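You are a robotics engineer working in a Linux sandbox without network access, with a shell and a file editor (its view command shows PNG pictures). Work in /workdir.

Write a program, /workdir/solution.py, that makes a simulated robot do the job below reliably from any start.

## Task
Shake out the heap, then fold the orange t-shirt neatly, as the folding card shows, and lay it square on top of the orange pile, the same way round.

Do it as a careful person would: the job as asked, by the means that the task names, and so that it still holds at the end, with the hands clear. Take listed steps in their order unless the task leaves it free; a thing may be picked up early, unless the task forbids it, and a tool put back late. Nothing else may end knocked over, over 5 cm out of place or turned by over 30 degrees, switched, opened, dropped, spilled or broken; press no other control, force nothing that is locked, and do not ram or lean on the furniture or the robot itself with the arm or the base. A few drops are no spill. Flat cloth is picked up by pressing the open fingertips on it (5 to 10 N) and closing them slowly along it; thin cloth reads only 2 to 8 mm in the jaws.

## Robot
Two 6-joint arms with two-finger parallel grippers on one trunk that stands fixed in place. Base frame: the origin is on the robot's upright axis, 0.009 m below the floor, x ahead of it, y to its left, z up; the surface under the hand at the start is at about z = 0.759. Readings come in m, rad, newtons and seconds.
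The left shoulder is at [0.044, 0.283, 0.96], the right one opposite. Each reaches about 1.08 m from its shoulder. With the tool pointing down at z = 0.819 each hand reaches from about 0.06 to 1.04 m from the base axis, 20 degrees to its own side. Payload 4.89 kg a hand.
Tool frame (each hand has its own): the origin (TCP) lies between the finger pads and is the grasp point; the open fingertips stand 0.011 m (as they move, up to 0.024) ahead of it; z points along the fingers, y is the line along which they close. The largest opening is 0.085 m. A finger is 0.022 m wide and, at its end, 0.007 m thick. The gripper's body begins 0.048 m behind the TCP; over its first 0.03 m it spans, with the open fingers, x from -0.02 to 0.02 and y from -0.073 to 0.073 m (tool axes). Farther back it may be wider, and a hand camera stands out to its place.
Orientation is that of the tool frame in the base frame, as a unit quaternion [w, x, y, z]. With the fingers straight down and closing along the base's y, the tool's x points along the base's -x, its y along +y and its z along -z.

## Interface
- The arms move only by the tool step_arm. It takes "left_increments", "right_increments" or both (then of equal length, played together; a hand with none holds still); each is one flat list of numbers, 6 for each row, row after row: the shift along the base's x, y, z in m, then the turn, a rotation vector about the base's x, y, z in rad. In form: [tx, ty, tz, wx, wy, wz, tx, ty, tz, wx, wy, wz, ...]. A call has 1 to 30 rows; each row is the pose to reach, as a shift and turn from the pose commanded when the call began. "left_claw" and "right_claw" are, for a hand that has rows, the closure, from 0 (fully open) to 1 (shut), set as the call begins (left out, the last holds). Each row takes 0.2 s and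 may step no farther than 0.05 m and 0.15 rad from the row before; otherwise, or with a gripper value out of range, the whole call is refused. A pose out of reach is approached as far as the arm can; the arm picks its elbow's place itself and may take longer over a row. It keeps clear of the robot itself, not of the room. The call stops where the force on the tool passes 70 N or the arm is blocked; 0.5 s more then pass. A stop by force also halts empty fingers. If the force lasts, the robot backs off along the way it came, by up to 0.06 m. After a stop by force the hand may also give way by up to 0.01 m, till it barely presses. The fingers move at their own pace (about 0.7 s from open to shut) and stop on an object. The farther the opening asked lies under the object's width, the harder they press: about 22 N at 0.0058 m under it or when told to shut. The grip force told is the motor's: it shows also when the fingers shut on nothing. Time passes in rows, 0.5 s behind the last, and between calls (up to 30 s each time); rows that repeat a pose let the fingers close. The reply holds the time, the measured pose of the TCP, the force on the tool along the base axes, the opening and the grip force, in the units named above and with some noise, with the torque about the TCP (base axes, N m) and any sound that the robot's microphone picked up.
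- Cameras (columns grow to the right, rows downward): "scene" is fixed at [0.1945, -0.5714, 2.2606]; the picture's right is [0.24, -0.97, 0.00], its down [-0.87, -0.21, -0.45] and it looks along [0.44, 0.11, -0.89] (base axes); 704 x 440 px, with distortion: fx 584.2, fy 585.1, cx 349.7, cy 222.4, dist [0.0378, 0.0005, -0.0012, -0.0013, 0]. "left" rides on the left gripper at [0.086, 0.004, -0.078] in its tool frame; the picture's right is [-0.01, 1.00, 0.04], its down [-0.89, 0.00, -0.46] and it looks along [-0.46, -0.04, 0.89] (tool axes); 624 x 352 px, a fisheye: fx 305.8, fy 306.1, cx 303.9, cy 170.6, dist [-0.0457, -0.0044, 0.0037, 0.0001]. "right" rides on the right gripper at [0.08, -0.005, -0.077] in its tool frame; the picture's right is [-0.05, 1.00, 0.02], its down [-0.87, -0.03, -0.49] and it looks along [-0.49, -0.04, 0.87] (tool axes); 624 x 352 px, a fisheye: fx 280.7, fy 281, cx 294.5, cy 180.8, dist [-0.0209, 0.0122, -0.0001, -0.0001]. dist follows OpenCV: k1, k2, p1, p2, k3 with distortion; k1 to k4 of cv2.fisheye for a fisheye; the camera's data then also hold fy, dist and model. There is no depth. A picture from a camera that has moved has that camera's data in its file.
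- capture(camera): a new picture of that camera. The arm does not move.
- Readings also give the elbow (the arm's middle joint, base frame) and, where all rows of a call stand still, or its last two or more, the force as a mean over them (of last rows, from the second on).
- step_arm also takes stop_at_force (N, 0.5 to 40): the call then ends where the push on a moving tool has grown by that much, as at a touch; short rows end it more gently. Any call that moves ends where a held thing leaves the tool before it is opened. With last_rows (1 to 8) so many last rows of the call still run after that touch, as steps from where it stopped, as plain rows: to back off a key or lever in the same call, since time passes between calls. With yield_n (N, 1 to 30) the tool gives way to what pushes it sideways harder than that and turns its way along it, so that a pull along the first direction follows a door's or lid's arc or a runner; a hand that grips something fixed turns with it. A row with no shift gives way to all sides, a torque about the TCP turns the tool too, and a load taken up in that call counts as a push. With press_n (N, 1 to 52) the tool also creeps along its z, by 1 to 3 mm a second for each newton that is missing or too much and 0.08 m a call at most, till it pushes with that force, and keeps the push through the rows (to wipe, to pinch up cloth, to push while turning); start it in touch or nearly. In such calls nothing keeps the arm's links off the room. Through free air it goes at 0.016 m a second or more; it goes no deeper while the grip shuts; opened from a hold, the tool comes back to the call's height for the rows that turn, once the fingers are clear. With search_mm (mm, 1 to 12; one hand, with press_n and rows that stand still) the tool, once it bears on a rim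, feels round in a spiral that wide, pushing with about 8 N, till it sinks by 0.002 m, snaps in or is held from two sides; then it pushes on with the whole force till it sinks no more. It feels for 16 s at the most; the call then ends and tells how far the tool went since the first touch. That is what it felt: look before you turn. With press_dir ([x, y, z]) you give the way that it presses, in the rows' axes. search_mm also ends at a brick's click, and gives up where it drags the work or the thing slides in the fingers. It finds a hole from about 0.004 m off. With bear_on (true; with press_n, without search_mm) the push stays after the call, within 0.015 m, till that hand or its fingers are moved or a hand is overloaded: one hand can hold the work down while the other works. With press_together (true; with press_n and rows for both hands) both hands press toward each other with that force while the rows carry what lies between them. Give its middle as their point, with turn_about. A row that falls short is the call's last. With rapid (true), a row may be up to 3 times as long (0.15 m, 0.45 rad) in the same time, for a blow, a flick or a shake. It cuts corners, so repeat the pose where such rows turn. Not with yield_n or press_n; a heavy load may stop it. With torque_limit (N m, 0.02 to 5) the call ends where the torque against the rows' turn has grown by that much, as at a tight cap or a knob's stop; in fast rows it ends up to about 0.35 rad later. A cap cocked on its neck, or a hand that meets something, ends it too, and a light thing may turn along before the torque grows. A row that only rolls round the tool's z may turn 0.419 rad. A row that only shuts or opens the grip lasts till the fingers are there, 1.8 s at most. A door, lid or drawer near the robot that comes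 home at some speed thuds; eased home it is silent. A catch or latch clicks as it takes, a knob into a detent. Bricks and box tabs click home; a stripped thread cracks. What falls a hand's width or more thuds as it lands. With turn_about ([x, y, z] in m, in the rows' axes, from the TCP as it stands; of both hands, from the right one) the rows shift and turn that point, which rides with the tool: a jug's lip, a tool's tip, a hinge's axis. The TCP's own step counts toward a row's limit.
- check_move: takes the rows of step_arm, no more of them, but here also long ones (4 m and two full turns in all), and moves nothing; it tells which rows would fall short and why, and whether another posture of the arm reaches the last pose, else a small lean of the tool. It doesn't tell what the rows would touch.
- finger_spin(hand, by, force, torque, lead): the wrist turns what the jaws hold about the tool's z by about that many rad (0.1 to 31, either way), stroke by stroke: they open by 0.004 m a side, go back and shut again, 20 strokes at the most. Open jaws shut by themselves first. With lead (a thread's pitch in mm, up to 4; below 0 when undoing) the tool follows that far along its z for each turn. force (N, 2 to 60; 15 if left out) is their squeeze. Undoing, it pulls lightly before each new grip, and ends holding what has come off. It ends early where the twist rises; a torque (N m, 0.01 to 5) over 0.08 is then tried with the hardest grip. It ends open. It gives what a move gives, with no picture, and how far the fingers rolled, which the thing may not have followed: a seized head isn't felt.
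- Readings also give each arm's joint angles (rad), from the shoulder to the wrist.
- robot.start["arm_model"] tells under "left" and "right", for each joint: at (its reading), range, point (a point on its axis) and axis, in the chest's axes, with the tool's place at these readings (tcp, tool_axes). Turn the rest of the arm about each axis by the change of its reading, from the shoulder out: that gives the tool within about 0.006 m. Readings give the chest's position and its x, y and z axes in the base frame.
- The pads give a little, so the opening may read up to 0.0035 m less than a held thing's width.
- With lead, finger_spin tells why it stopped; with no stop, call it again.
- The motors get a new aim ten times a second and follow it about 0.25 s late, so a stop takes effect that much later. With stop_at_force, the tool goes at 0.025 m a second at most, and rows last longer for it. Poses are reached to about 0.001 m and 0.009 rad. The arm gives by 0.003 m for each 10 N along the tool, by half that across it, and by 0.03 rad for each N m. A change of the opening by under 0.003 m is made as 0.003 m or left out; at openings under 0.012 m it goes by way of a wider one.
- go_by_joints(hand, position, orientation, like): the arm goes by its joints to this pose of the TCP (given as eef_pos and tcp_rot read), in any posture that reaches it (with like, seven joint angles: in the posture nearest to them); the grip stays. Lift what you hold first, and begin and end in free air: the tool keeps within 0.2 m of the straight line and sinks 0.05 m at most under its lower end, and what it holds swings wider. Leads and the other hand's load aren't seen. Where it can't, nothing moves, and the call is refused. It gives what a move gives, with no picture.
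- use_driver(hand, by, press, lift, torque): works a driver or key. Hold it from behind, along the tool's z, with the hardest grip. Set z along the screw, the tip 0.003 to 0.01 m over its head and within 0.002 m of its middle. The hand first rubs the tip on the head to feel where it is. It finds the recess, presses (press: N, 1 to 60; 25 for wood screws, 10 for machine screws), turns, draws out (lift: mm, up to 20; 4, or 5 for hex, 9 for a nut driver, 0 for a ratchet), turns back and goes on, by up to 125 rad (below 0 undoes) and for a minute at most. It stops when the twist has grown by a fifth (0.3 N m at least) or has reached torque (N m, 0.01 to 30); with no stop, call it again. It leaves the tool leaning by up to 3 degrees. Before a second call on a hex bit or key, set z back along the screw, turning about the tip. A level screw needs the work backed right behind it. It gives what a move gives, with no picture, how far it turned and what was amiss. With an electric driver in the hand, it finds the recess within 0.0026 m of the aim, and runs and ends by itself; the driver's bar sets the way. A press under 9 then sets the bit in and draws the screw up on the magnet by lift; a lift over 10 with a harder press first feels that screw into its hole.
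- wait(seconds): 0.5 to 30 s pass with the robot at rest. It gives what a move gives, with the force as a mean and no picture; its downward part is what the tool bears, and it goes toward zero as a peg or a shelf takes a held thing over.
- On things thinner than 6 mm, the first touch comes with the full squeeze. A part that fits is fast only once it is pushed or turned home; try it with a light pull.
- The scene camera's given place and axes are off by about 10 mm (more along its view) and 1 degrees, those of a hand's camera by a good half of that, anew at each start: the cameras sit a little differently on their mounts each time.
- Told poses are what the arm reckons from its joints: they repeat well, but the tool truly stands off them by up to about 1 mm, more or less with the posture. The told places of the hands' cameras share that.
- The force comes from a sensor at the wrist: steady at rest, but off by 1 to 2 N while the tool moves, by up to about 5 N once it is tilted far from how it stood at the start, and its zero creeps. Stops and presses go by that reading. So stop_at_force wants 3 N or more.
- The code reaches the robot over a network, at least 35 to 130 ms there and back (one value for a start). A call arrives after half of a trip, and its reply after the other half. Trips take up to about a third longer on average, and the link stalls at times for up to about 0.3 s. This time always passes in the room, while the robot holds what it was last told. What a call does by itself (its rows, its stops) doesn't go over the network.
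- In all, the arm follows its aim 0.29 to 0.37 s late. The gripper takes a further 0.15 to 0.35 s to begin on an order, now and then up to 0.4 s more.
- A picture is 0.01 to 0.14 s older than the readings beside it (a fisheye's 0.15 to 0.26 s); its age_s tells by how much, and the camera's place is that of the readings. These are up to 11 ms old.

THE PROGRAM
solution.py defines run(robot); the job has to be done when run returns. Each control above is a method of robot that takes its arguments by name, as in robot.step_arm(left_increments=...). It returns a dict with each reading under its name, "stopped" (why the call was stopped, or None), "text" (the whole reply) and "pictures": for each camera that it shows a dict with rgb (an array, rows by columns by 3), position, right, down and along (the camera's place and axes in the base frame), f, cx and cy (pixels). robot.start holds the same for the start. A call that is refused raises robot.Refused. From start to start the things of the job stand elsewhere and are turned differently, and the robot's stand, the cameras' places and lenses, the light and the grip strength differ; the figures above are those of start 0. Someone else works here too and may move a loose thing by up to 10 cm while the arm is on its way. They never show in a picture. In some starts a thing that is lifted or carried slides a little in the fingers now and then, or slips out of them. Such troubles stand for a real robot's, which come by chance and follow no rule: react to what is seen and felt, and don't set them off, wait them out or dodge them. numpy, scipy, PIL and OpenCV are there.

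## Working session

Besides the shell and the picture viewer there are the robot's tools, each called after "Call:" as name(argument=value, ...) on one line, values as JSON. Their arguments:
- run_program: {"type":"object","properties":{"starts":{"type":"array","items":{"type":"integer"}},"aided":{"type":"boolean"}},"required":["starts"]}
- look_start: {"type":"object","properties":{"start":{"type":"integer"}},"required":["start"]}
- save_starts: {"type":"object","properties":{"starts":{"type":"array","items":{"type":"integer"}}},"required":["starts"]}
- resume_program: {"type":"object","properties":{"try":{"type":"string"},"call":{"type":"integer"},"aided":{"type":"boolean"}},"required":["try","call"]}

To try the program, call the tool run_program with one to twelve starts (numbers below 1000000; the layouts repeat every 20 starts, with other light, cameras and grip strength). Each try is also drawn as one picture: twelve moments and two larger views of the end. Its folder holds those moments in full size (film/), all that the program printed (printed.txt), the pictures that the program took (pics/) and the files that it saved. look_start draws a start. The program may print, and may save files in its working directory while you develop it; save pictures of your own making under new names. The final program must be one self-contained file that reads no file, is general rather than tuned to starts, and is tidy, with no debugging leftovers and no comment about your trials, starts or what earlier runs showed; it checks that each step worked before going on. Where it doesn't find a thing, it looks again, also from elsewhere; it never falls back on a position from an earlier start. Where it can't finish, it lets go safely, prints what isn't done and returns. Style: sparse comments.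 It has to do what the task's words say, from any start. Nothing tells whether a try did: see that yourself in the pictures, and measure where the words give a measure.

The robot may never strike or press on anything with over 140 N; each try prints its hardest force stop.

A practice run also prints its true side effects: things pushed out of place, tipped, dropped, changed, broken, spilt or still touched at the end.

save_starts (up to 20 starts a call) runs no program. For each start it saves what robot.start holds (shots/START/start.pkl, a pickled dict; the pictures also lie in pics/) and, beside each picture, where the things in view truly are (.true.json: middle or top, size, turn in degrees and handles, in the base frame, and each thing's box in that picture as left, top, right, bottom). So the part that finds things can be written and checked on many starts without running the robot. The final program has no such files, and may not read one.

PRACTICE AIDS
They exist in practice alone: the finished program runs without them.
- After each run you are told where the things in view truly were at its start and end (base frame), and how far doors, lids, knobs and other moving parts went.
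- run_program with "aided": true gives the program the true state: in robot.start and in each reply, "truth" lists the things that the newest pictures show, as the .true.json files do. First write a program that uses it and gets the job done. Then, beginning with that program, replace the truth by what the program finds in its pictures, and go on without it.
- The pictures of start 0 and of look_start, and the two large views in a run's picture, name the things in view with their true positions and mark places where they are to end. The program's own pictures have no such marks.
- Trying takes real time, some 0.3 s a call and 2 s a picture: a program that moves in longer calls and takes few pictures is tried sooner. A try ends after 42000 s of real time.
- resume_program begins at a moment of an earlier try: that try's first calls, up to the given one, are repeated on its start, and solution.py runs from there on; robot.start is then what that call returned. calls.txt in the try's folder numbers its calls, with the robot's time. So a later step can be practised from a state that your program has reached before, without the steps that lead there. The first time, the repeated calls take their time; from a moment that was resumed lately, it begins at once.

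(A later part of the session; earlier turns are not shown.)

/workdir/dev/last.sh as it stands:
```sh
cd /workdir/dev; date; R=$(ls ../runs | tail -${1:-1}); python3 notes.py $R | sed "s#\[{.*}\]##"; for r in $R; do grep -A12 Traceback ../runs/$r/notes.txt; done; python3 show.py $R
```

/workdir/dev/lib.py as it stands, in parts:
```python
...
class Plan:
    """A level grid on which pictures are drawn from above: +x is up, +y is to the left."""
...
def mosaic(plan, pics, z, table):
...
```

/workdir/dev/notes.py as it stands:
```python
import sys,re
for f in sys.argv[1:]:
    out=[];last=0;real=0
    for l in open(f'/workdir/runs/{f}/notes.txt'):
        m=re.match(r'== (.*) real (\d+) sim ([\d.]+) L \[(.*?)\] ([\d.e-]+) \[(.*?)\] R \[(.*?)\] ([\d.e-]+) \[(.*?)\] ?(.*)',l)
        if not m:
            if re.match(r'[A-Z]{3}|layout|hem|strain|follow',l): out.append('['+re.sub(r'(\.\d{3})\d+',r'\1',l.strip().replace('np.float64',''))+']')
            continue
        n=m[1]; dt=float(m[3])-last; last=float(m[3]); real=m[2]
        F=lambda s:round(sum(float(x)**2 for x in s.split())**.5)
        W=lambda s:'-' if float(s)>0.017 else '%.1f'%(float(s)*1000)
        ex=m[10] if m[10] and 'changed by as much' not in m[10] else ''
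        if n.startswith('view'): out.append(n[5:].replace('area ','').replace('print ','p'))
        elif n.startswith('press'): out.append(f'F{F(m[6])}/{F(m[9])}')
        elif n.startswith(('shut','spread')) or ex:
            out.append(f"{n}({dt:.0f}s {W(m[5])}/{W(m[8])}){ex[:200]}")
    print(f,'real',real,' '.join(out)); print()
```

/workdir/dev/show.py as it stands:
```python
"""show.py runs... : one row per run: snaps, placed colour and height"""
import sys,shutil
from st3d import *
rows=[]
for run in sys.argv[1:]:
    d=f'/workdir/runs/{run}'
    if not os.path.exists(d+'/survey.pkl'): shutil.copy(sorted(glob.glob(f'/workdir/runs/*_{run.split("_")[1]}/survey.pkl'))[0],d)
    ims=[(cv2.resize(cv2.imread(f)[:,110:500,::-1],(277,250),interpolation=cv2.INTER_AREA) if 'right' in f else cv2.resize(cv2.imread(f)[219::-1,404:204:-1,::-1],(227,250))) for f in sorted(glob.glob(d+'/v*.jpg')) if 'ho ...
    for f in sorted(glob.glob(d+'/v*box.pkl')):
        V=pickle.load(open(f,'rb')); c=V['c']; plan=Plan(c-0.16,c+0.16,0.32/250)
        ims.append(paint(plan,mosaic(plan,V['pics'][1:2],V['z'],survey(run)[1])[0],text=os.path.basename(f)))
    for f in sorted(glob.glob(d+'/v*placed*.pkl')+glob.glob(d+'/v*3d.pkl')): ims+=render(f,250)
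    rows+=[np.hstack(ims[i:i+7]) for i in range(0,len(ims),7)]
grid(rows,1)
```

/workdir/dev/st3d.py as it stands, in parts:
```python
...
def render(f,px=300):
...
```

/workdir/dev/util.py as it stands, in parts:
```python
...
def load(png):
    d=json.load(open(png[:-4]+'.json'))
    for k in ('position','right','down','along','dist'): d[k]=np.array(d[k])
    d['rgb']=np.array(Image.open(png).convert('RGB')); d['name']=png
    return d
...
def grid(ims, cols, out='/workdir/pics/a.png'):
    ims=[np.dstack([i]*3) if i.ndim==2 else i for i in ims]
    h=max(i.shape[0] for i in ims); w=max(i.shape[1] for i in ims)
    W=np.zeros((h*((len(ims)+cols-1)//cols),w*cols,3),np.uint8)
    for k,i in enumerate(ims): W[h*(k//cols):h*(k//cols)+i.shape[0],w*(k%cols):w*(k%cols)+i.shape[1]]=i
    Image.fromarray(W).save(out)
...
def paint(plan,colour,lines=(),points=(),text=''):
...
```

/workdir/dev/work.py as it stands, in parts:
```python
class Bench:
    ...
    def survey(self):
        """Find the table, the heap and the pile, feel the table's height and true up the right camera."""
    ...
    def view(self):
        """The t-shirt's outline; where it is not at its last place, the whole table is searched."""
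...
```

Call:
run_program(starts=[22,25,47,36,54,38], aided=true)

```text
start 22: the program ran to its end; ended at 387 s after 234 calls; force stops 0; side effects: none; picture: runs/018_start22/film.png
truly, at the start (base frame, m): orange t-shirt middle [0.776, -0.144, 0.781], its own corners (two of the hem, then the upper outer ends) [[0.855, -0.15, 0.751], [0.782, -0.148, 0.75], [0.74, -0.039, 0.75], [0.82, -0.227, 0.75]], the middle of its top edge [0.696, -0.11, 0.754], 21% lying open; folded orange t-shirt middle [0.554, -0.668, 0.779]; folded orange t-shirt middle [0.554, -0.668, 0.759]
truly, at the end (base frame, m): orange t-shirt middle [0.539, -0.629, 0.799], its own corners (two of the hem, then the upper outer ends) [[0.64, -0.648, 0.792], [0.558, -0.715, 0.797], [0.576, -0.654, 0.799], [0.58, -0.629, 0.794]], the middle of its top edge [0.629, -0.713, 0.77], 31% lying open; folded orange t-shirt middle [0.537, -0.629, 0.777]; folded orange t-shirt middle [0.54, -0.632, 0.758]
truly, parts that move: light switch rocker turns from -7 (shut) to 7 (open) degrees: 7 at the start, 7 to 7 on the way, 7 at the end; door lever turns from 0 (shut) to 40 (open) degrees: -0 at the start, -0 to -0 on the way, -0 at the end

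start 25: the program ran to its end; ended at 361 s after 200 calls; force stops 0; side effects: none; picture: runs/018_start25/film.png
truly, at the start (base frame, m): orange t-shirt middle [0.744, -0.053, 0.784], its own corners (two of the hem, then the upper outer ends) [[0.822, -0.07, 0.754], [0.75, -0.058, 0.754], [0.723, 0.055, 0.753], [0.776, -0.142, 0.753]], the middle of its top edge [0.67, -0.008, 0.757], 21% lying open
truly, at the end (base frame, m): orange t-shirt middle [0.441, -0.589, 0.803], its own corners (two of the hem, then the upper outer ends) [[0.515, -0.507, 0.796], [0.524, -0.621, 0.799], [0.474, -0.544, 0.8], [0.498, -0.619, 0.817]], the middle of its top edge [0.561, -0.572, 0.792], 29% lying open; folded orange t-shirt middle [0.44, -0.588, 0.78]; folded orange t-shirt middle [0.44, -0.589, 0.761]
truly, parts that move: light switch rocker turns from -7 (shut) to 7 (open) degrees: 7 at the start, 7 to 7 on the way, 7 at the end; door lever turns from 0 (shut) to 40 (open) degrees: -0 at the start, -0 to -0 on the way, -0 at the end

start 47: the program ran to its end; ended at 373 s after 228 calls; force stops 0; side effects: none; picture: runs/018_start47/film.png
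truly, at the start (base frame, m): orange t-shirt middle [0.863, -0.165, 0.772], its own corners (two of the hem, then the upper outer ends) [[0.939, -0.19, 0.741], [0.869, -0.171, 0.741], [0.855, -0.055, 0.741], [0.885, -0.257, 0.741]], the middle of its top edge [0.794, -0.112, 0.745], 20% lying open
truly, at the end (base frame, m): orange t-shirt middle [0.573, -0.676, 0.79], its own corners (two of the hem, then the upper outer ends) [[0.634, -0.601, 0.791], [0.664, -0.669, 0.787], [0.584, -0.614, 0.787], [0.633, -0.681, 0.8]], the middle of its top edge [0.679, -0.619, 0.78], 29% lying open; folded orange t-shirt middle [0.574, -0.675, 0.768]; folded orange t-shirt middle [0.574, -0.676, 0.749]
truly, parts that move: light switch rocker turns from -7 (shut) to 7 (open) degrees: 7 at the start, 7 to 7 on the way, 7 at the end; door lever turns from 0 (shut) to 40 (open) degrees: -0 at the start, -0 to -0 on the way, -0 at the end

start 36: the program ran to its end; ended at 447 s after 257 calls; force stops 0; side effects: none; picture: runs/018_start36/film.png
truly, at the start (base frame, m): orange t-shirt middle [0.807, 0.24, 0.788], its own corners (two of the hem, then the upper outer ends) [[0.878, 0.276, 0.758], [0.815, 0.24, 0.758], [0.723, 0.312, 0.758], [0.888, 0.191, 0.758]], the middle of its top edge [0.721, 0.228, 0.762], 20% lying open; folded orange t-shirt middle [0.571, -0.373, 0.786]; folded orange t-shirt middle [0.571, -0.373, 0.766]
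truly, at the end (base frame, m): orange t-shirt middle [0.547, -0.359, 0.807], its own corners (two of the hem, then the upper outer ends) [[0.592, -0.24, 0.794], [0.643, -0.396, 0.799], [0.604, -0.316, 0.804], [0.588, -0.379, 0.809]], the middle of its top edge [0.659, -0.311, 0.798], 31% lying open; folded orange t-shirt middle [0.551, -0.357, 0.785]; folded orange t-shirt middle [0.552, -0.357, 0.766]; red drape middle [0.469, -0.636, 0.775], its own corners [[0.435, -0.623, 0.757], [0.396, -0.696, 0.774], [0.548, -0.686, 0.757], [0.483, -0.545, 0.757]], 28% lying open
truly, parts that move: light switch rocker turns from -7 (shut) to 7 (open) degrees: 7 at the start, 7 to 7 on the way, 7 at the end; door lever turns from 0 (shut) to 40 (open) degrees: -0 at the start, -0 to -0 on the way, -0 at the end

start 54: the program ran to its end; ended at 395 s after 235 calls; force stops 0; side effects: club pile was pushed out of place; club pile was pushed out of place; picture: runs/018_start54/film.png
truly, at the start (base frame, m): orange t-shirt middle [0.783, -0.22, 0.779], its own corners (two of the hem, then the upper outer ends) [[0.861, -0.23, 0.749], [0.789, -0.225, 0.749], [0.751, -0.115, 0.749], [0.823, -0.306, 0.749]], the middle of its top edge [0.704, -0.184, 0.753], 20% lying open; folded orange t-shirt middle [0.511, -0.823, 0.777]; folded orange t-shirt middle [0.511, -0.823, 0.757]
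truly, at the end (base frame, m): orange t-shirt middle [0.46, -0.579, 0.798], its own corners (two of the hem, then the upper outer ends) [[0.525, -0.506, 0.791], [0.552, -0.598, 0.793], [0.489, -0.603, 0.797], [0.479, -0.557, 0.791]], the middle of its top edge [0.575, -0.561, 0.79], 30% lying open; folded orange t-shirt middle [0.461, -0.58, 0.775]; folded orange t-shirt middle [0.462, -0.582, 0.757]
truly, parts that move: light switch rocker turns from -7 (shut) to 7 (open) degrees: 7 at the start, 7 to 7 on the way, 7 at the end; door lever turns from 0 (shut) to 40 (open) degrees: -0 at the start, -0 to -0 on the way, -0 at the end

start 38: the program ran to its end; ended at 398 s after 240 calls; force stops 0; side effects: none; picture: runs/018_start38/film.png
truly, at the start (base frame, m): orange t-shirt middle [0.864, -0.203, 0.786], its own corners (two of the hem, then the upper outer ends) [[0.934, -0.165, 0.756], [0.872, -0.204, 0.756], [0.777, -0.135, 0.756], [0.946, -0.249, 0.756]], the middle of its top edge [0.779, -0.219, 0.76], 21% lying open
truly, at the end (base frame, m): orange t-shirt middle [0.62, -0.721, 0.805], its own corners (two of the hem, then the upper outer ends) [[0.734, -0.749, 0.798], [0.648, -0.814, 0.801], [0.676, -0.721, 0.803], [0.627, -0.775, 0.815]], the middle of its top edge [0.693, -0.81, 0.795], 29% lying open; folded orange t-shirt middle [0.613, -0.724, 0.783]; folded orange t-shirt middle [0.614, -0.725, 0.764]
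truly, parts that move: light switch rocker turns from -7 (shut) to 7 (open) degrees: 7 at the start, 7 to 7 on the way, 7 at the end; door lever turns from 0 (shut) to 40 (open) degrees: -0 at the start, -0 to -0 on the way, -0 at the end
```

```bash
cd /workdir/dev && sh last.sh 6
```

```text
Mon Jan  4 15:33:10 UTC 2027
018_start22 real 3849 v01_box 0.0379 p8280 [BOX [ 0.554 -0.666] -0.659 [0.216 0.176] 0.005 0.997 print 49.635] v02_box 0.0379 p8348 [BOX [ 0.554 -0.661] -0.660 [0.215 0.178] 0.006 0.990 print 47.092] v03_box 0.038 p7945 [BOX [ 0.553 -0.663] -0.655 [0.215 0.179] 0.006 0.986 print 48.037] [TOP 0.037 rms 0.000] v04_view 0.0286 p0 [hems []] [BED 1 0.667 [ 0.386 -0.2  ] 0.0] [strain 0.043] [HOVER v05_hover 0.0] F3/5 shut(6s 4.4/3.7) spread 0.431(10s 3.9/3.2) v06_view 0.1016 p1420 [hems [(0.4), (17.0), (314.6)]] [hem strain 0.000] [HOVER v07_hover 0.6] F5/4 shut(6s 2.8/2.1) spread 0.324(6s 2.3/2.1) [HALF 0.0] v08_view 0.1355 p0 [FIT 0.013 0.004] v09_view 0.1352 p0 [follow 0.002] [strain 0.230] [HOVER v10_hover 0.0] F3/5 shut(6s 3.9/3.7) v11_view 0.1067 p0 [follow 0.002] [strain 0.047] [HOVER v12_hover 2.2] F5/5 shut(6s 3.2/3.7) v13_view 0.0781 p0 [STRIP [0.438 0.178] 0.021 1.002] [strain 0.398] [HOVER v14_hover 0.0] F4/5 shut(6s 3.9/2.3) v15_box 0.0401 p0 [BOX [ 0.721 -0.207] -0.105 [0.215 0.195] 0.008 0.958 print 0.0] v16_box 0.0377 p8194 [BOX [ 0.552 -0.662] -0.659 [0.213 0.178] 0.007 0.991 print 49.072] [PLAN [ 0.432 -0.387] -1.259 [ 0.566 -0.08 ] 1.745] [HOVER v17_hover 0.0] F1/4 F1/2 [HOVER v18_hover 0.0] F1/2 F1/2 v19_box 0.0405 p0 [BOX [ 0.571 -0.076] 1.716 [0.217 0.194] 0.009 0.960 print 0.0] v20_box 0.038 p6863 [BOX [ 0.435 -0.399] -1.205 [0.213 0.178] 0.007 0.999 print 36.45] [strain 0.372] [HOVER v21_hover 0.0] F5/3 shut(2s 8.7/7.6) v22_box 0.0491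 p9650 [BOX [ 0.44  -0.409] -1.176 [0.238 0.21 ] 0.016 0.983 print 33.03] [OVER 0.033 0.026 print 0.906] [VERDICT pile [0.432, -0.4, 0.778] -68 [[-99, -70], [99, -94], [97, 94], [-98, 70]] under [[13, 1], [17, 0]] shirt [[-87, -90], [103, -108], [120, 86], [-73, 91]] neck [139, -11] top 39] [HOVER v23_hover 1.0] F0/1 v24_box 0.0474 p10062 [BOX [ 0.477 -0.529] -0.844 [0.233 0.216] 0.012 0.943 print 39.442] [VERDICT pile [0.469, -0.523, 0.778] -52 [[-99, -79], [96, -93], [86, 93], [-82, 79]] under [[7, -4], [11, -4]] shirt [[-88, -98], [102, -107], [109, 87], [-83, 83]] neck [131, -10] top 40] [HOVER v25_hover 1.0] F1/1 v26_box 0.0474 p10388 [BOX [ 0.549 -0.626] -0.589 [0.232 0.209] 0.018 0.975 print 38.947] v27_box 0.0482 p9853 [BOX [ 0.548 -0.632] -0.590 [0.231 0.216] 0.012 0.962 print 38.835] [VERDICT pile [0.536, -0.626, 0.777] -37 [[-100, -78], [94, -94], [85, 94], [-80, 78]] under [[6, -4], [11, -5]] shirt [[-88, -99], [108, -101], [109, 87], [-82, 84]] neck [130, -10] top 40] [HOVER v28_hover 0.0] F1/1 v29_box 0.0472 p10192 [BOX [ 0.55 -0.63] -0.623 [0.231 0.208] 0.021 0.983 print 38.452] [VERDICT pile [0.537, -0.628, 0.777] -38 [[-100, -77], [94, -92], [89, 92], [-83, 77]] under [[7, -3], [10, -3]] shirt [[-87, -98], [101, -106], [113, 87], [-82, 84]] neck [131, -9] top 38] [HOVER v30_hover 0.0] F1/1 v31_box 0.048 p10035 [BOX [ 0.549 -0.632] -0.645 [0.234 0.211] 0.017 0.975 print 38.115] [VERDICT pile [0.537, -0.629, 0.777] -39 [[-100, -78], [94, -92], [90, 92], [-84, 78]] under [[6, -2], [11, -3]] shirt [[-88, -98], [108, -98], [115, 86], [-82, 86]] neck [131, -10] top 38] [HOVER v32_hover 0.0] F1/2 v33_box 0.0477 p10265 [BOX [ 0.549 -0.632] -0.644 [0.233 0.208] 0.019 0.982 print 40.769] [VERDICT pile [0.537, -0.629, 0.777] -39 [[-100, -78], [94, -92], [90, 92], [-84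, 78]] under [[6, -2], [10, -3]] shirt [[-88, -98], [109, -98], [114, 87], [-82, 86]] neck [131, -9] top 38] v34_placed None pNone

018_start25 real 3592 v01_box 0.037 p7402 [BOX [ 0.448 -0.601] 0.180 [0.211 0.176] 0.006 0.995 print 44.55] v02_box 0.0374 p8656 [BOX [ 0.445 -0.608] 0.196 [0.214 0.175] 0.005 1.000 print 47.677] [TOP 0.033 rms 0.000] v03_view 0.0285 p0 [hems []] [BED 1 0.340 [ 0.391 -0.032] -0.349] [strain 0.064] [HOVER v04_hover 0.0] F5/5 shut(6s 3.5/3.2) spread 0.427(10s 3.5/2.9) v05_view 0.0987 p1564 [hems [(0.6), (303.9)]] [hem strain 0.000] [HOVER v06_hover 0.0] F4/4 shut(2s 2.6/2.9) spread 0.301(6s 2.6/2.9) [HALF 0.0] v07_view 0.1465 p0 [FIT 0.005 0.002] v08_view 0.1467 p0 [follow 0.002] [strain 0.006] [HOVER v09_hover 0.0] F4/7 shut(2s 3.5/3.2) v10_view 0.1101 p0 [follow 0.002] [strain 0.006] [HOVER v11_hover 0.0] F4/5 shut(6s 2.9/2.9) v12_view 0.0763 p0 [STRIP [0.434 0.174] 0.008 1.007] [strain 0.377] [HOVER v13_hover 0.0] F4/4 shut(2s 1.6/1.9) v14_box 0.0374 p0 [BOX [ 0.691 -0.141] -0.290 [0.207 0.18 ] 0.009 1.006 print 0.0] v15_box 0.0375 p8739 [BOX [ 0.445 -0.608] 0.191 [0.213 0.176] 0.006 0.999 print 47.677] [PLAN [ 0.555 -0.265] -0.408 [0.498 0.016] 2.094] [HOVER v16_hover 0.0] F0/4 F1/3 [HOVER v17_hover 0.0] F1/2 F1/1 v18_box 0.0382 p0 [BOX [0.497 0.021] 2.040 [0.215 0.178] 0.009 1.002 print 0.0] v19_box 0.0365 p8219 [BOX [ 0.547 -0.275] -0.380 [0.212 0.173] 0.007 0.997 print 45.54] [strain 0.280] [HOVER v20_hover 0.0] F5/4 shut(2s 7.7/9.3) v21_box 0.0453 p11459 [BOX [ 0.557 -0.276] -0.342 [0.235 0.188] 0.018 1.025 print 43.515] [OVER 0.030 0.023 print 0.955] [VERDICT pile [0.549, -0.277, 0.78] -22 [[-99, -70], [98, -93], [102, 93], [-101, 70]] under [[13, 2], [13, 0]] shirt [[-83, -89], [119, -94], [116, 98], [-84, 87]] neck [133, 1] top 34]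 [HOVER v22_hover 0.0] F0/1 v23_box 0.0455 p11275 [BOX [ 0.483 -0.427] -0.084 [0.24  0.189] 0.016 0.999 print 42.75] [VERDICT pile [0.473, -0.432, 0.78] -10 [[-102, -70], [99, -80], [115, 80], [-112, 70]] under [[6, 7], [6, 6]] shirt [[-83, -90], [118, -81], [101, 110], [-96, 85]] neck [128, 14] top 32] [HOVER v24_hover 0.0] F0/1 v25_box 0.0441 p11385 [BOX [ 0.447 -0.583] 0.171 [0.238 0.185] 0.016 0.996 print 42.975] [VERDICT pile [0.44, -0.588, 0.78] 5 [[-112, 70], [-102, -70], [99, -80], [115, 80]] under [[6, 7], [6, 6]] shirt [[-95, 83], [-83, -91], [118, -82], [100, 108]] neck [128, 12] top 32] [HOVER v26_hover 10.9] v27_box 0.0454 p11428 [BOX [ 0.448 -0.585] 0.177 [0.24  0.189] 0.015 0.999 print 43.290] [VERDICT pile [0.44, -0.588, 0.78] 5 [[-112, 70], [-102, -70], [99, -80], [115, 80]] under [[6, 7], [6, 6]] shirt [[-95, 83], [-83, -91], [118, -82], [100, 108]] neck [128, 12] top 32] v28_placed None pNone

018_start36 real 4146 v01_box 0.0377 p7081 [BOX [ 0.563 -0.373] 0.472 [0.212 0.178] 0.006 0.997 print 41.512] v02_box 0.0374 p7387 [BOX [ 0.567 -0.371] 0.473 [0.214 0.175] 0.006 0.995 print 43.56] v03_box 0.0374 p8318 [BOX [ 0.567 -0.375] 0.468 [0.213 0.177] 0.006 0.993 print 45.045] [TOP 0.034 rms 0.000] v04_view 0.0323 p0 [hems []] [BED 1 0.232 [ 0.4   -0.018] 0.261] [strain 3.465] [HOVER v05_hover 0.0] F5/1 shut(2s 1.9/-) v06_view 0.0549 p1552 [hems [(45.5), (103.3)]] [strain 0.019] [HOVER v07_hover 0.2] F7/5 shut(2s 2.4/3.6) spread 0.488(6s 2.4/3.6) v08_view 0.1017 p0 [hems [(9.6), (10.5), (28.9)]] [strain 0.036] [HOVER v09_hover 0.0] F3/5 shut(6s 1.9/3.6) spread 0.321(6s 2.4/3.6) v10_view 0.1381 p4848 [hems [(12.5), (596.2)]] [strain 0.038] [HOVER v11_hover 0.0] F4/4 shut(2s 1.6/2.9) spread 0.281(6s 1.6/2.9) v12_view 0.1404 p0 [FIT 0.011 0.003] v13_view 0.1401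 p0 [follow 0.002] [strain 0.006] [HOVER v14_hover 0.0] F5/5 shut(6s 2.9/2.9) v15_view 0.1132 p0 [follow 0.002] [strain 0.006] [HOVER v16_hover 0.0] F4/5 shut(6s 3.2/2.4) v17_view 0.0811 p0 [STRIP [0.434 0.187] 0.013 0.997] [strain 0.351] [HOVER v18_hover 0.0] F4/4 shut(2s 1.6/1.6) v19_box 0.0409 p0 [BOX [0.712 0.053] 0.357 [0.209 0.197] 0.014 0.995 print 0.0] v20_box 0.0377 p8197 [BOX [ 0.568 -0.373] 0.465 [0.213 0.178] 0.006 0.994 print 45.157] [PLAN [ 0.538 -0.321] 0.165 [0.691 0.064] 2.443] [HOVER v21_hover 0.0] F1/4 F1/3 [HOVER v22_hover 0.0] F1/1 F1/2 v23_box 0.0412 p0 [BOX [0.691 0.063] 2.295 [0.212 0.193] 0.015 1.005 print 0.0] v24_box 0.0376 p7358 [BOX [ 0.539 -0.33 ] 0.188 [0.215 0.176] 0.006 0.993 print 41.782] [strain 0.250] [HOVER v25_hover 0.0] F7/7 shut(2s 6.5/5.6) v26_box 0.0478 p11090 [BOX [ 0.546 -0.325] 0.230 [0.226 0.213] 0.015 0.991 print 40.657] [OVER 0.030 0.026 print 0.973] [VERDICT pile [0.542, -0.33, 0.785] 11 [[-101, 70], [-100, -70], [99, -93], [103, 93]] under [[13, 2], [14, 1]] shirt [[-92, 90], [-82, -93], [120, -98], [93, 109]] neck [128, 8] top 31] [HOVER v27_hover 7.4] F1/1 v28_box 0.0465 p11027 [BOX [ 0.552 -0.349] 0.396 [0.232 0.204] 0.012 0.983 print 40.680] [VERDICT pile [0.549, -0.353, 0.785] 20 [[-99, 69], [-102, -69], [97, -93], [104, 93]] under [[13, 1], [14, 0]] shirt [[-92, 87], [-83, -94], [120, -101], [92, 107]] neck [130, 5] top 31] [HOVER v29_hover 7.0] F1/1 v30_box 0.0469 p11032 [BOX [ 0.553 -0.352] 0.415 [0.234 0.204] 0.012 0.983 print 40.59] [VERDICT pile [0.551, -0.356, 0.785] 17 [[-110, 69], [-104, -69], [96, -80], [118, 80]] under [[7, 8], [7, 7]] shirt [[-103, 87], [-83, -92], [118, -87], [80, 118]] neck [123, 19] top 31] [HOVER v31_hover 7.5] F0/1 v32_box 0.0465 p11117 [BOX [ 0.554 -0.353] 0.407 [0.232 0.204] 0.012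 0.982 print 40.724] [VERDICT pile [0.551, -0.356, 0.785] 17 [[-110, 69], [-104, -69], [96, -80], [118, 80]] under [[7, 8], [7, 7]] shirt [[-103, 87], [-84, -93], [118, -87], [80, 118]] neck [123, 19] top 31] [HOVER v33_hover 6.7] F0/1 v34_box 0.0464 p11169 [BOX [ 0.554 -0.353] 0.411 [0.232 0.203] 0.012 0.985 print 41.287] [VERDICT pile [0.551, -0.357, 0.785] 17 [[-110, 69], [-104, -69], [96, -80], [118, 80]] under [[7, 7], [7, 7]] shirt [[-103, 87], [-84, -93], [118, -87], [79, 118]] neck [123, 19] top 31] [HOVER v35_hover 7.0] F1/1 v36_box 0.0468 p11048 [BOX [ 0.554 -0.353] 0.409 [0.232 0.205] 0.011 0.983 print 40.815] [VERDICT pile [0.551, -0.357, 0.785] 17 [[-110, 70], [-105, -70], [96, -80], [119, 80]] under [[7, 8], [8, 7]] shirt [[-104, 86], [-84, -93], [118, -87], [79, 117]] neck [123, 19] top 31] v37_placed None pNone

018_start38 real 3801 v01_box 0.0367 p6469 [BOX [ 0.625 -0.747] 0.714 [0.176 0.21 ] 0.006 0.996 print 44.617] v02_box 0.037 p6525 [BOX [ 0.622 -0.741] 0.716 [0.178 0.211] 0.006 0.986 print 45.022] v03_box 0.037 p8091 [BOX [ 0.617 -0.747] -0.865 [0.213 0.176] 0.006 0.987 print 47.97] [TOP 0.033 rms 0.000] v04_view 0.0288 p0 [hems []] [BED 1 1.320 [ 0.387 -0.301] 0.017] [strain 0.096] [HOVER v05_hover 0.0] F5/5 shut(6s 2.0/2.3) spread 0.431(10s 2.0/2.0) v06_view 0.0969 p1128 [hems [(0.4), (16.6), (298.7)]] [hem strain 0.001] [HOVER v07_hover 0.0] F4/5 shut(2s 2.0/2.0) spread 0.309(6s 2.0/2.0) [HALF 0.18] v08_view 0.1466 p0 [FIT 0.005 0.002] v09_view 0.1469 p0 [follow 0.002] [strain 0.660] [HOVER v10_hover 0.0] F4/6 shut(2s 2.3/2.3) v11_view 0.1115 p0 [follow 0.003] [strain 0.203] [HOVER v12_hover 0.0] F4/6 shut(6s 2.3/2.3) v13_view 0.0772 p0 [STRIP [0.428 0.18 ] 0.007 1.002] [strain 0.502] [HOVER v14_hover 0.0] F5/4 shut(6s 3.3/2.6) v15_box 0.0382 p0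 [BOX [ 0.708 -0.305] -0.010 [0.208 0.183] 0.003 1.001 print 0.0] v16_box 0.0376 p7686 [BOX [ 0.618 -0.746] -0.865 [0.214 0.178] 0.006 0.989 print 48.42] [PLAN [ 0.471 -0.352] -1.165 [ 0.705 -0.176] 3.490] [HOVER v17_hover 0.0] F0/2 F1/2 [HOVER v18_hover 0.0] F0/2 F0/3 v19_box 0.0378 p0 [BOX [ 0.707 -0.178] 3.694 [0.21 0.18] 0.004 0.996 print 0.0] v20_box 0.0372 p6988 [BOX [ 0.473 -0.361] -1.153 [0.213 0.175] 0.006 0.999 print 43.065] [strain 0.683] [HOVER v21_hover 0.0] F6/4 shut(2s 5.6/5.3) v22_box 0.0442 p11527 [BOX [ 0.483 -0.365] -1.087 [0.228 0.195] 0.010 0.994 print 42.48] [OVER 0.032 0.024 print 0.986] [VERDICT pile [0.472, -0.365, 0.783] -66 [[-101, -70], [98, -93], [102, 93], [-99, 70]] under [[13, 2], [15, 1]] shirt [[-81, -85], [123, -85], [108, 108], [-81, 93]] neck [129, 3] top 29] [HOVER v23_hover 0.0] F1/1 v24_box 0.0432 p11576 [BOX [ 0.547 -0.55 ] -0.875 [0.222 0.195] 0.011 0.998 print 44.55] v25_box 0.043 p11639 [BOX [ 0.545 -0.552] -0.862 [0.22  0.197] 0.010 0.990 print 44.685] [VERDICT pile [0.534, -0.552, 0.783] -56 [[-102, -78], [95, -94], [88, 94], [-81, 78]] under [[6, -4], [8, -4]] shirt [[-84, -95], [120, -84], [95, 108], [-93, 84]] neck [120, 4] top 29] [HOVER v26_hover 0.0] F0/1 v27_box 0.0432 p11565 [BOX [ 0.627 -0.715] -0.719 [0.224 0.194] 0.008 0.994 print 45.135] v28_box 0.0431 p11738 [BOX [ 0.626 -0.716] -0.699 [0.221 0.198] 0.007 0.985 print 44.865] [VERDICT pile [0.613, -0.719, 0.783] -46 [[-103, -78], [94, -93], [88, 93], [-79, 78]] under [[6, -4], [7, -4]] shirt [[-84, -95], [119, -85], [96, 108], [-91, 85]] neck [121, 4] top 29] [HOVER v29_hover 0.0] F0/1 v30_box 0.0435 p11630 [BOX [ 0.627 -0.72 ] -0.769 [0.226 0.194] 0.007 0.990 print 45.45] [VERDICT pile [0.613, -0.722, 0.783] -48 [[-103, -78], [95, -92], [91, 92], [-83, 78]] under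 [[6, -3], [8, -4]] shirt [[-84, -94], [119, -85], [100, 106], [-89, 89]] neck [123, 2] top 29] [HOVER v31_hover 0.0] F1/1 v32_box 0.0434 p11743 [BOX [ 0.626 -0.723] -0.795 [0.226 0.192] 0.010 0.998 print 44.955] [VERDICT pile [0.613, -0.724, 0.783] -49 [[-103, -78], [95, -91], [91, 91], [-83, 78]] under [[6, -3], [7, -3]] shirt [[-84, -93], [119, -85], [101, 106], [-89, 89]] neck [123, 2] top 29] [HOVER v33_hover 0.0] F1/1 v34_box 0.0432 p11738 [BOX [ 0.626 -0.723] -0.795 [0.226 0.192] 0.010 0.996 print 45.045] [VERDICT pile [0.613, -0.724, 0.783] -49 [[-103, -78], [95, -91], [91, 91], [-84, 78]] under [[6, -3], [8, -3]] shirt [[-84, -93], [119, -85], [102, 105], [-88, 90]] neck [124, 2] top 29] v35_placed None pNone

018_start47 real 3671 v01_box 0.0372 p5317 [BOX [ 0.587 -0.688] 0.535 [0.21 0.18] 0.006 0.986 print 45.045] v02_box 0.0364 p4813 [BOX [ 0.583 -0.685] 0.532 [0.206 0.179] 0.006 0.989 print 40.477] v03_box 0.0376 p7153 [BOX [ 0.58  -0.695] 0.525 [0.213 0.177] 0.008 0.998 print 44.415] [TOP 0.032 rms 0.000] v04_view 0.0303 p0 [hems []] [BED 1 0.750 [ 0.363 -0.205] -0.034] [strain 0.365] [HOVER v05_hover 3.4] F6/6 shut(6s 2.0/2.8) spread 0.459(11s 2.0/2.8) v06_view 0.106 p1584 [hems [(0.5), (9.1), (12.0)]] [hem strain 0.002] [HOVER v07_hover 0.3] F4/3 shut(2s 2.5/2.5) spread 0.301(5s 2.5/2.5) [HALF 0.0] v08_view 0.1458 p0 [FIT 0.005 0.003] v09_view 0.1448 p0 [follow 0.002] [strain 0.198] [HOVER v10_hover 0.6] F4/5 shut(6s 2.8/4.5) v11_view 0.1112 p0 [follow 0.002] [strain 0.078] [HOVER v12_hover 1.0] F4/5 shut(6s 1.7/2.8) v13_view 0.0792 p0 [STRIP [0.429 0.185] 0.006 0.998] [strain 0.366] [HOVER v14_hover 2.1] F5/4 shut(1s 2.5/2.8) v15_box 0.0395 p0 [BOX [ 0.68  -0.232] -0.067 [0.209 0.188] 0.008 1.007 print 0.0] v16_box 0.038 p7013 [BOX [ 0.581 -0.693] 0.525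 [0.213 0.179] 0.007 0.994 print 43.74] [PLAN [ 0.57  -0.273] -0.074 [ 0.807 -0.1  ] 4.188] [HOVER v17_hover 0.0] F0/3 F0/3 [HOVER v18_hover 0.0] F0/2 F0/2 v19_box 0.0396 p0 [BOX [ 0.802 -0.097] 4.277 [0.212 0.188] 0.006 0.992 print 0.0] v20_box 0.0367 p6982 [BOX [ 0.567 -0.284] -0.066 [0.213 0.173] 0.006 0.995 print 28.147] [strain 1.698] [HOVER v21_hover 0.3] F6/6 shut(1s 6.7/7.6) v22_box 0.0461 p10238 [BOX [ 0.576 -0.281] -0.015 [0.235 0.196] 0.009 1.000 print 32.625] [OVER 0.029 0.023 print 1.159] [VERDICT pile [0.571, -0.284, 0.768] -4 [[-100, -70], [100, -93], [102, 93], [-101, 70]] under [[12, 2], [13, 0]] shirt [[-86, 94], [-87, -87], [130, -75], [113, 101]] neck [131, 2] top 31] [HOVER v23_hover 0.0] F0/0 v24_box 0.0446 p10586 [BOX [ 0.553 -0.479] 0.259 [0.235 0.194] 0.009 0.980 print 39.487] [VERDICT pile [0.549, -0.484, 0.768] 10 [[-112, 70], [-103, -70], [100, -79], [116, 79]] under [[6, 7], [5, 6]] shirt [[-99, 91], [-88, -89], [128, -63], [92, 115]] neck [124, 14] top 31] [HOVER v25_hover 0.0] F0/1 v26_box 0.0447 p10436 [BOX [ 0.573 -0.664] 0.549 [0.236 0.193] 0.009 0.983 print 42.120] [VERDICT pile [0.572, -0.67, 0.768] 25 [[-112, 70], [-103, -70], [100, -80], [115, 80]] under [[6, 8], [6, 7]] shirt [[-99, 91], [-87, -90], [128, -65], [93, 115]] neck [125, 14] top 31] [HOVER v27_hover 0.0] F0/1 v28_box 0.0438 p10334 [BOX [ 0.575 -0.667] 0.539 [0.233 0.19 ] 0.010 0.987 print 40.477] [VERDICT pile [0.573, -0.674, 0.768] 25 [[-112, 70], [-103, -70], [100, -80], [115, 80]] under [[5, 7], [6, 7]] shirt [[-99, 90], [-87, -90], [128, -65], [99, 109]] neck [125, 14] top 31] [HOVER v29_hover 0.0] F1/1 v30_box 0.0448 p10154 [BOX [ 0.576 -0.668] 0.539 [0.238 0.19 ] 0.010 0.989 print 40.297] [VERDICT pile [0.574, -0.675, 0.768] 25 [[-112, 70], [-102, -70], [100, -80],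 [115, 80]] under [[6, 7], [6, 6]] shirt [[-98, 90], [-87, -91], [128, -64], [98, 108]] neck [125, 13] top 31] [HOVER v31_hover 0.0] F0/1 v32_box 0.0445 p10190 [BOX [ 0.576 -0.669] 0.537 [0.238 0.189] 0.009 0.990 print 41.332] [VERDICT pile [0.574, -0.675, 0.768] 25 [[-112, 70], [-103, -70], [100, -80], [115, 80]] under [[6, 7], [6, 6]] shirt [[-99, 89], [-87, -90], [129, -65], [99, 108]] neck [125, 13] top 31] v33_placed None pNone

018_start54 real 3641 v01_box 0.038 p7191 [BOX [ 0.502 -0.826] 0.640 [0.213 0.182] 0.006 0.981 print 44.302] v02_box 0.0377 p7088 [BOX [ 0.505 -0.827] 0.634 [0.213 0.18 ] 0.006 0.988 print 42.862] v03_box 0.0378 p8145 [BOX [ 0.507 -0.823] 0.643 [0.214 0.179] 0.007 0.988 print 45.247] [TOP 0.034 rms 0.000] v04_view 0.0288 p0 [hems []] [BED 1 1.408 [ 0.347 -0.305] -0.069] [strain 0.045] [HOVER v05_hover 0.0] F5/5 shut(6s 3.1/2.9) spread 0.438(10s 3.1/2.4) released(5s -/-)['left hand out of reach, approached as far as the arm can: row 3 (row 3: the arm would meet the other arm; short by 0.013 m and 0.017 rad)', 'right hand out of reach, approached as far as the arm can v06_view 0.097 p1420 [hems [(0.3), (5.6), (309.3)]] [hem strain 0.003] [HOVER v07_hover 0.0] F4/4 shut(6s 3.1/3.1)['stops so far: 1'] spread 0.302(6s 1.9/3.1) [HALF 0.0] laid(8s 1.9/3.1)['stops so far: 1'] released(3s -/-)['stops so far: 1'] v08_view 0.1365 p0 [FIT 0.010 0.004] v09_view 0.1364 p0 [follow 0.002] [strain 0.263] [HOVER v10_hover 0.0] F3/5 shut(6s 3.6/3.1)['stops so far: 1'] laid(4s 3.1/3.1)['stops so far: 1'] released(3s -/-)['stops so far: 1'] v11_view 0.1065 p0 [follow 0.002] [strain 0.149] [HOVER v12_hover 0.0] F5/5 shut(6s 2.4/2.4)['stops so far: 1'] laid(3s 2.4/2.4)['stops so far: 1'] released(3s -/-)['stops so far: 1'] v13_view 0.0811 p0 [STRIP [0.432 0.188] 0.008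 0.995] [strain 0.603] [HOVER v14_hover 0.0] F5/4 shut(2s 1.7/1.9)['stops so far: 1'] laid(6s 1.7/1.7)['stops so far: 1'] released(3s -/-)['stops so far: 1'] v15_box 0.0405 p0 [BOX [ 0.659 -0.33 ] -0.112 [0.211 0.195] 0.006 0.983 print 0.0] v16_box 0.0372 p8543 [BOX [ 0.507 -0.823] 0.641 [0.213 0.177] 0.006 0.989 print 44.775] [PLAN [ 0.511 -0.343] -0.258 [ 0.737 -0.22 ] 3.839] [HOVER v17_hover 0.0] F1/4 F1/2 [HOVER v18_hover 0.0] F1/2 F0/1 v19_box 0.0402 p0 [BOX [ 0.728 -0.215] 4.054 [0.209 0.197] 0.006 0.975 print 0.0] v20_box 0.0399 p0 [BOX [ 0.727 -0.215] 4.058 [0.209 0.196] 0.006 0.974 print 0.0] v21_box 0.0376 p7202 [BOX [ 0.507 -0.353] -0.228 [0.215 0.176] 0.006 0.990 print 39.96] [strain 0.408] [HOVER v22_hover 0.0] F7/4 shut(2s 6.5/6.5)['stops so far: 1'] laid(8s 6.0/5.5)['stops so far: 1'] released(3s -/-)['stops so far: 1'] v23_box 0.0474 p10508 [BOX [ 0.514 -0.352] -0.189 [0.229 0.206] 0.014 1.005 print 36.832] [OVER 0.034 0.021 print 0.921] [VERDICT pile [0.51, -0.355, 0.775] -17 [[-102, -70], [97, -80], [115, 80], [-110, 70]] under [[5, 9], [6, 7]] shirt [[-87, -91], [111, -75], [93, 115], [-99, 100]] neck [120, 9] top 34] [HOVER v24_hover 0.0] F1/1 v25_box 0.0459 p10062 [BOX [ 0.465 -0.575] 0.224 [0.233 0.197] 0.014 0.997 print 36.99] v26_box 0.0461 p10170 [BOX [ 0.465 -0.579] 0.230 [0.231 0.199] 0.016 1.007 print 36.922] [VERDICT pile [0.461, -0.58, 0.775] 10 [[-112, 70], [-103, -70], [99, -80], [116, 80]] under [[5, 8], [6, 6]] shirt [[-100, 96], [-87, -93], [119, -70], [90, 108]] neck [121, 7] top 35] [HOVER v27_hover 16.8] v28_box 0.0459 p10154 [BOX [ 0.465 -0.579] 0.231 [0.231 0.198] 0.016 1.002 print 36.945] [VERDICT pile [0.461, -0.58, 0.775] 10 [[-112, 70], [-103, -70], [99, -80], [116, 80]] under [[5, 8], [6, 6]] shirt [[-100, 96], [-87, -93], [119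, -70], [90, 108]] neck [121, 7] top 35] [HOVER v29_hover 15.5] v30_box 0.0458 p10159 [BOX [ 0.465 -0.579] 0.231 [0.231 0.198] 0.016 1.005 print 36.945] [VERDICT pile [0.461, -0.58, 0.775] 10 [[-112, 70], [-103, -70], [99, -80], [116, 80]] under [[5, 8], [6, 6]] shirt [[-100, 96], [-87, -93], [119, -70], [90, 108]] neck [121, 7] top 35] [HOVER v31_hover 15.0] v32_box 0.046 p10102 [BOX [ 0.465 -0.578] 0.228 [0.23  0.198] 0.016 1.006 print 36.765] [VERDICT pile [0.461, -0.58, 0.775] 10 [[-112, 70], [-103, -70], [99, -80], [116, 80]] under [[5, 8], [6, 6]] shirt [[-100, 96], [-87, -93], [119, -70], [90, 108]] neck [121, 7] top 35] [HOVER v33_hover 16.8] v34_box 0.0462 p10094 [BOX [ 0.466 -0.579] 0.227 [0.231 0.199] 0.015 1.003 print 36.945] [VERDICT pile [0.461, -0.58, 0.775] 10 [[-112, 70], [-103, -70], [99, -80], [116, 80]] under [[5, 8], [6, 6]] shirt [[-100, 96], [-87, -93], [119, -70], [90, 108]] neck [121, 7] top 35] v35_placed None pNone
```

```bash
cd /workdir/dev && cat st3d.py | head -40; cat > show.py <<'E'
"""show.py runs... : one row per run: last views before the packet, packet, stack, placed colour and height"""
import sys,shutil
from st3d import *
rows=[]; N=220
for run in sys.argv[1:]:
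    d=f'/workdir/runs/{run}'
    if not os.path.exists(d+'/survey.pkl'): shutil.copy(sorted(glob.glob(f'/workdir/runs/*_{run.split("_")[1]}/survey.pkl'))[0],d)
    ims=[]; T=survey(run)[1]; views=sorted(glob.glob(d+'/v*view.pkl'))
    for f in views[-3:]:
        V=pickle.load(open(f,'rb'))
        if 'c' in V:
            plan=Plan(V['c']-0.27,V['c']+0.27,0.54/N); ims.append(paint(plan,mosaic(plan,V['pics'],V['z'],T)[0],text=run[9:]+' '+os.path.basename(f)[:3]))
    B=[(f,pickle.load(open(f,'rb'))) for f in sorted(glob.glob(d+'/v*box.pkl')) if not views or f>views[-1]]
    for f,V in [b for b in B if b[1]['z']<T.z+0.025][-1:]+[b for b in B if b[1]['z']>T.z+0.05][:1]:
        if 'c' in V:
            plan=Plan(V['c']-0.16,V['c']+0.16,0.32/N); ims.append(paint(plan,mosaic(plan,V['pics'][1:2],V['z'],T)[0],text=os.path.basename(f)[:3]))
    for f in sorted(glob.glob(d+'/v*placed*.pkl')): ims+=render(f,N)
    ims+=[cv2.resize(cv2.imread(f)[:300,150:480,::-1],(242,N),interpolation=cv2.INTER_AREA) for f in sorted(glob.glob(d+'/v*.jpg')) if 'hover' not in f]
    rows+=[np.hstack(ims[i:i+8]) for i in range(0,len(ims),8)]
grid(rows,1)
E
python3 show.py $(ls ../runs | tail -6)
```

```text
"""st3d.py files... : height maps by plane sweep"""
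import sys
from util import *
from lib import *
def sweep(plan,pics,zs,win=9):
    cost=[]
    G=[]
    for p in pics:
        g=np.log(p['rgb'].astype(np.float32).sum(-1)+10); g=cv2.GaussianBlur(g,(0,0),0.7)-cv2.GaussianBlur(g,(0,0),2.5)
        g=g/np.sqrt(cv2.GaussianBlur(g*g,(0,0),4)+1e-6); G.append(g)
    for z in zs:
        I=[];M=[]
        for p,g in zip(pics,G):
            uv=project(p,np.dstack([plan.xy,np.full(plan.shape,z)])).astype(np.float32)
            m=cv2.remap(usable(p),uv[...,0],uv[...,1],cv2.INTER_LINEAR)>2
            I.append(cv2.remap(g,uv[...,0],uv[...,1],cv2.INTER_LINEAR)*m); M.append(m)
        I=np.array(I); n=np.sum(M,0)
        c=(I.sum(0)**2-(I**2).sum(0))/np.maximum(n*(n-1),1)
        cost.append(cv2.GaussianBlur(c,(0,0),0.005/plan.res))
    cost=ndimage.gaussian_filter1d(np.array(cost),0.7,axis=0)
    return zs[cost.argmax(0)],cost.max(0)
def render(f,px=300):
    V=pickle.load(open(f,'rb')); S,T=survey(f.split('/')[-2]); placed='placed' in f
    c=S['pile'][:2] if placed else np.array(V['truth']['corners'])[:,:2].mean(0)
    plan=Plan(c-0.16,c+0.16,0.32/px); z0=T.z+(0.038 if placed else 0)
    Z,Q=sweep(plan,V['pics'],np.arange(T.z-0.002,z0+0.07,0.002))
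    rgb,w=plan.draw(V["pics"][0],z0+0.008); rgb=np.clip(rgb*1.2,0,255).astype(np.uint8)
    hm=cv2.applyColorMap(np.clip((Z-z0)/0.05*255,0,255).astype(np.uint8),cv2.COLORMAP_TURBO)[...,::-1].copy(); hm[Q<0.17]=0
    for i in range(px//12,px,px//8):
        for j in range(px//12,px,px//8):
            if Q[i,j]>0.17: cv2.putText(hm,'%d'%round(1000*(Z[i,j]-z0)),(j-7,i+4),0,0.36,(0,0,0),1)
    cv2.putText(rgb,f.split('/')[-2]+' '+f.split('/')[-1][:-4]+' top %d'%(1000*(V['truth']['top_z']-z0)),(3,12),0,0.38,(0,0,255),1)
    return rgb,hm
if __name__=='__main__':
    grid([im for f in sys.argv[1:] for im in render(f)],6)
```

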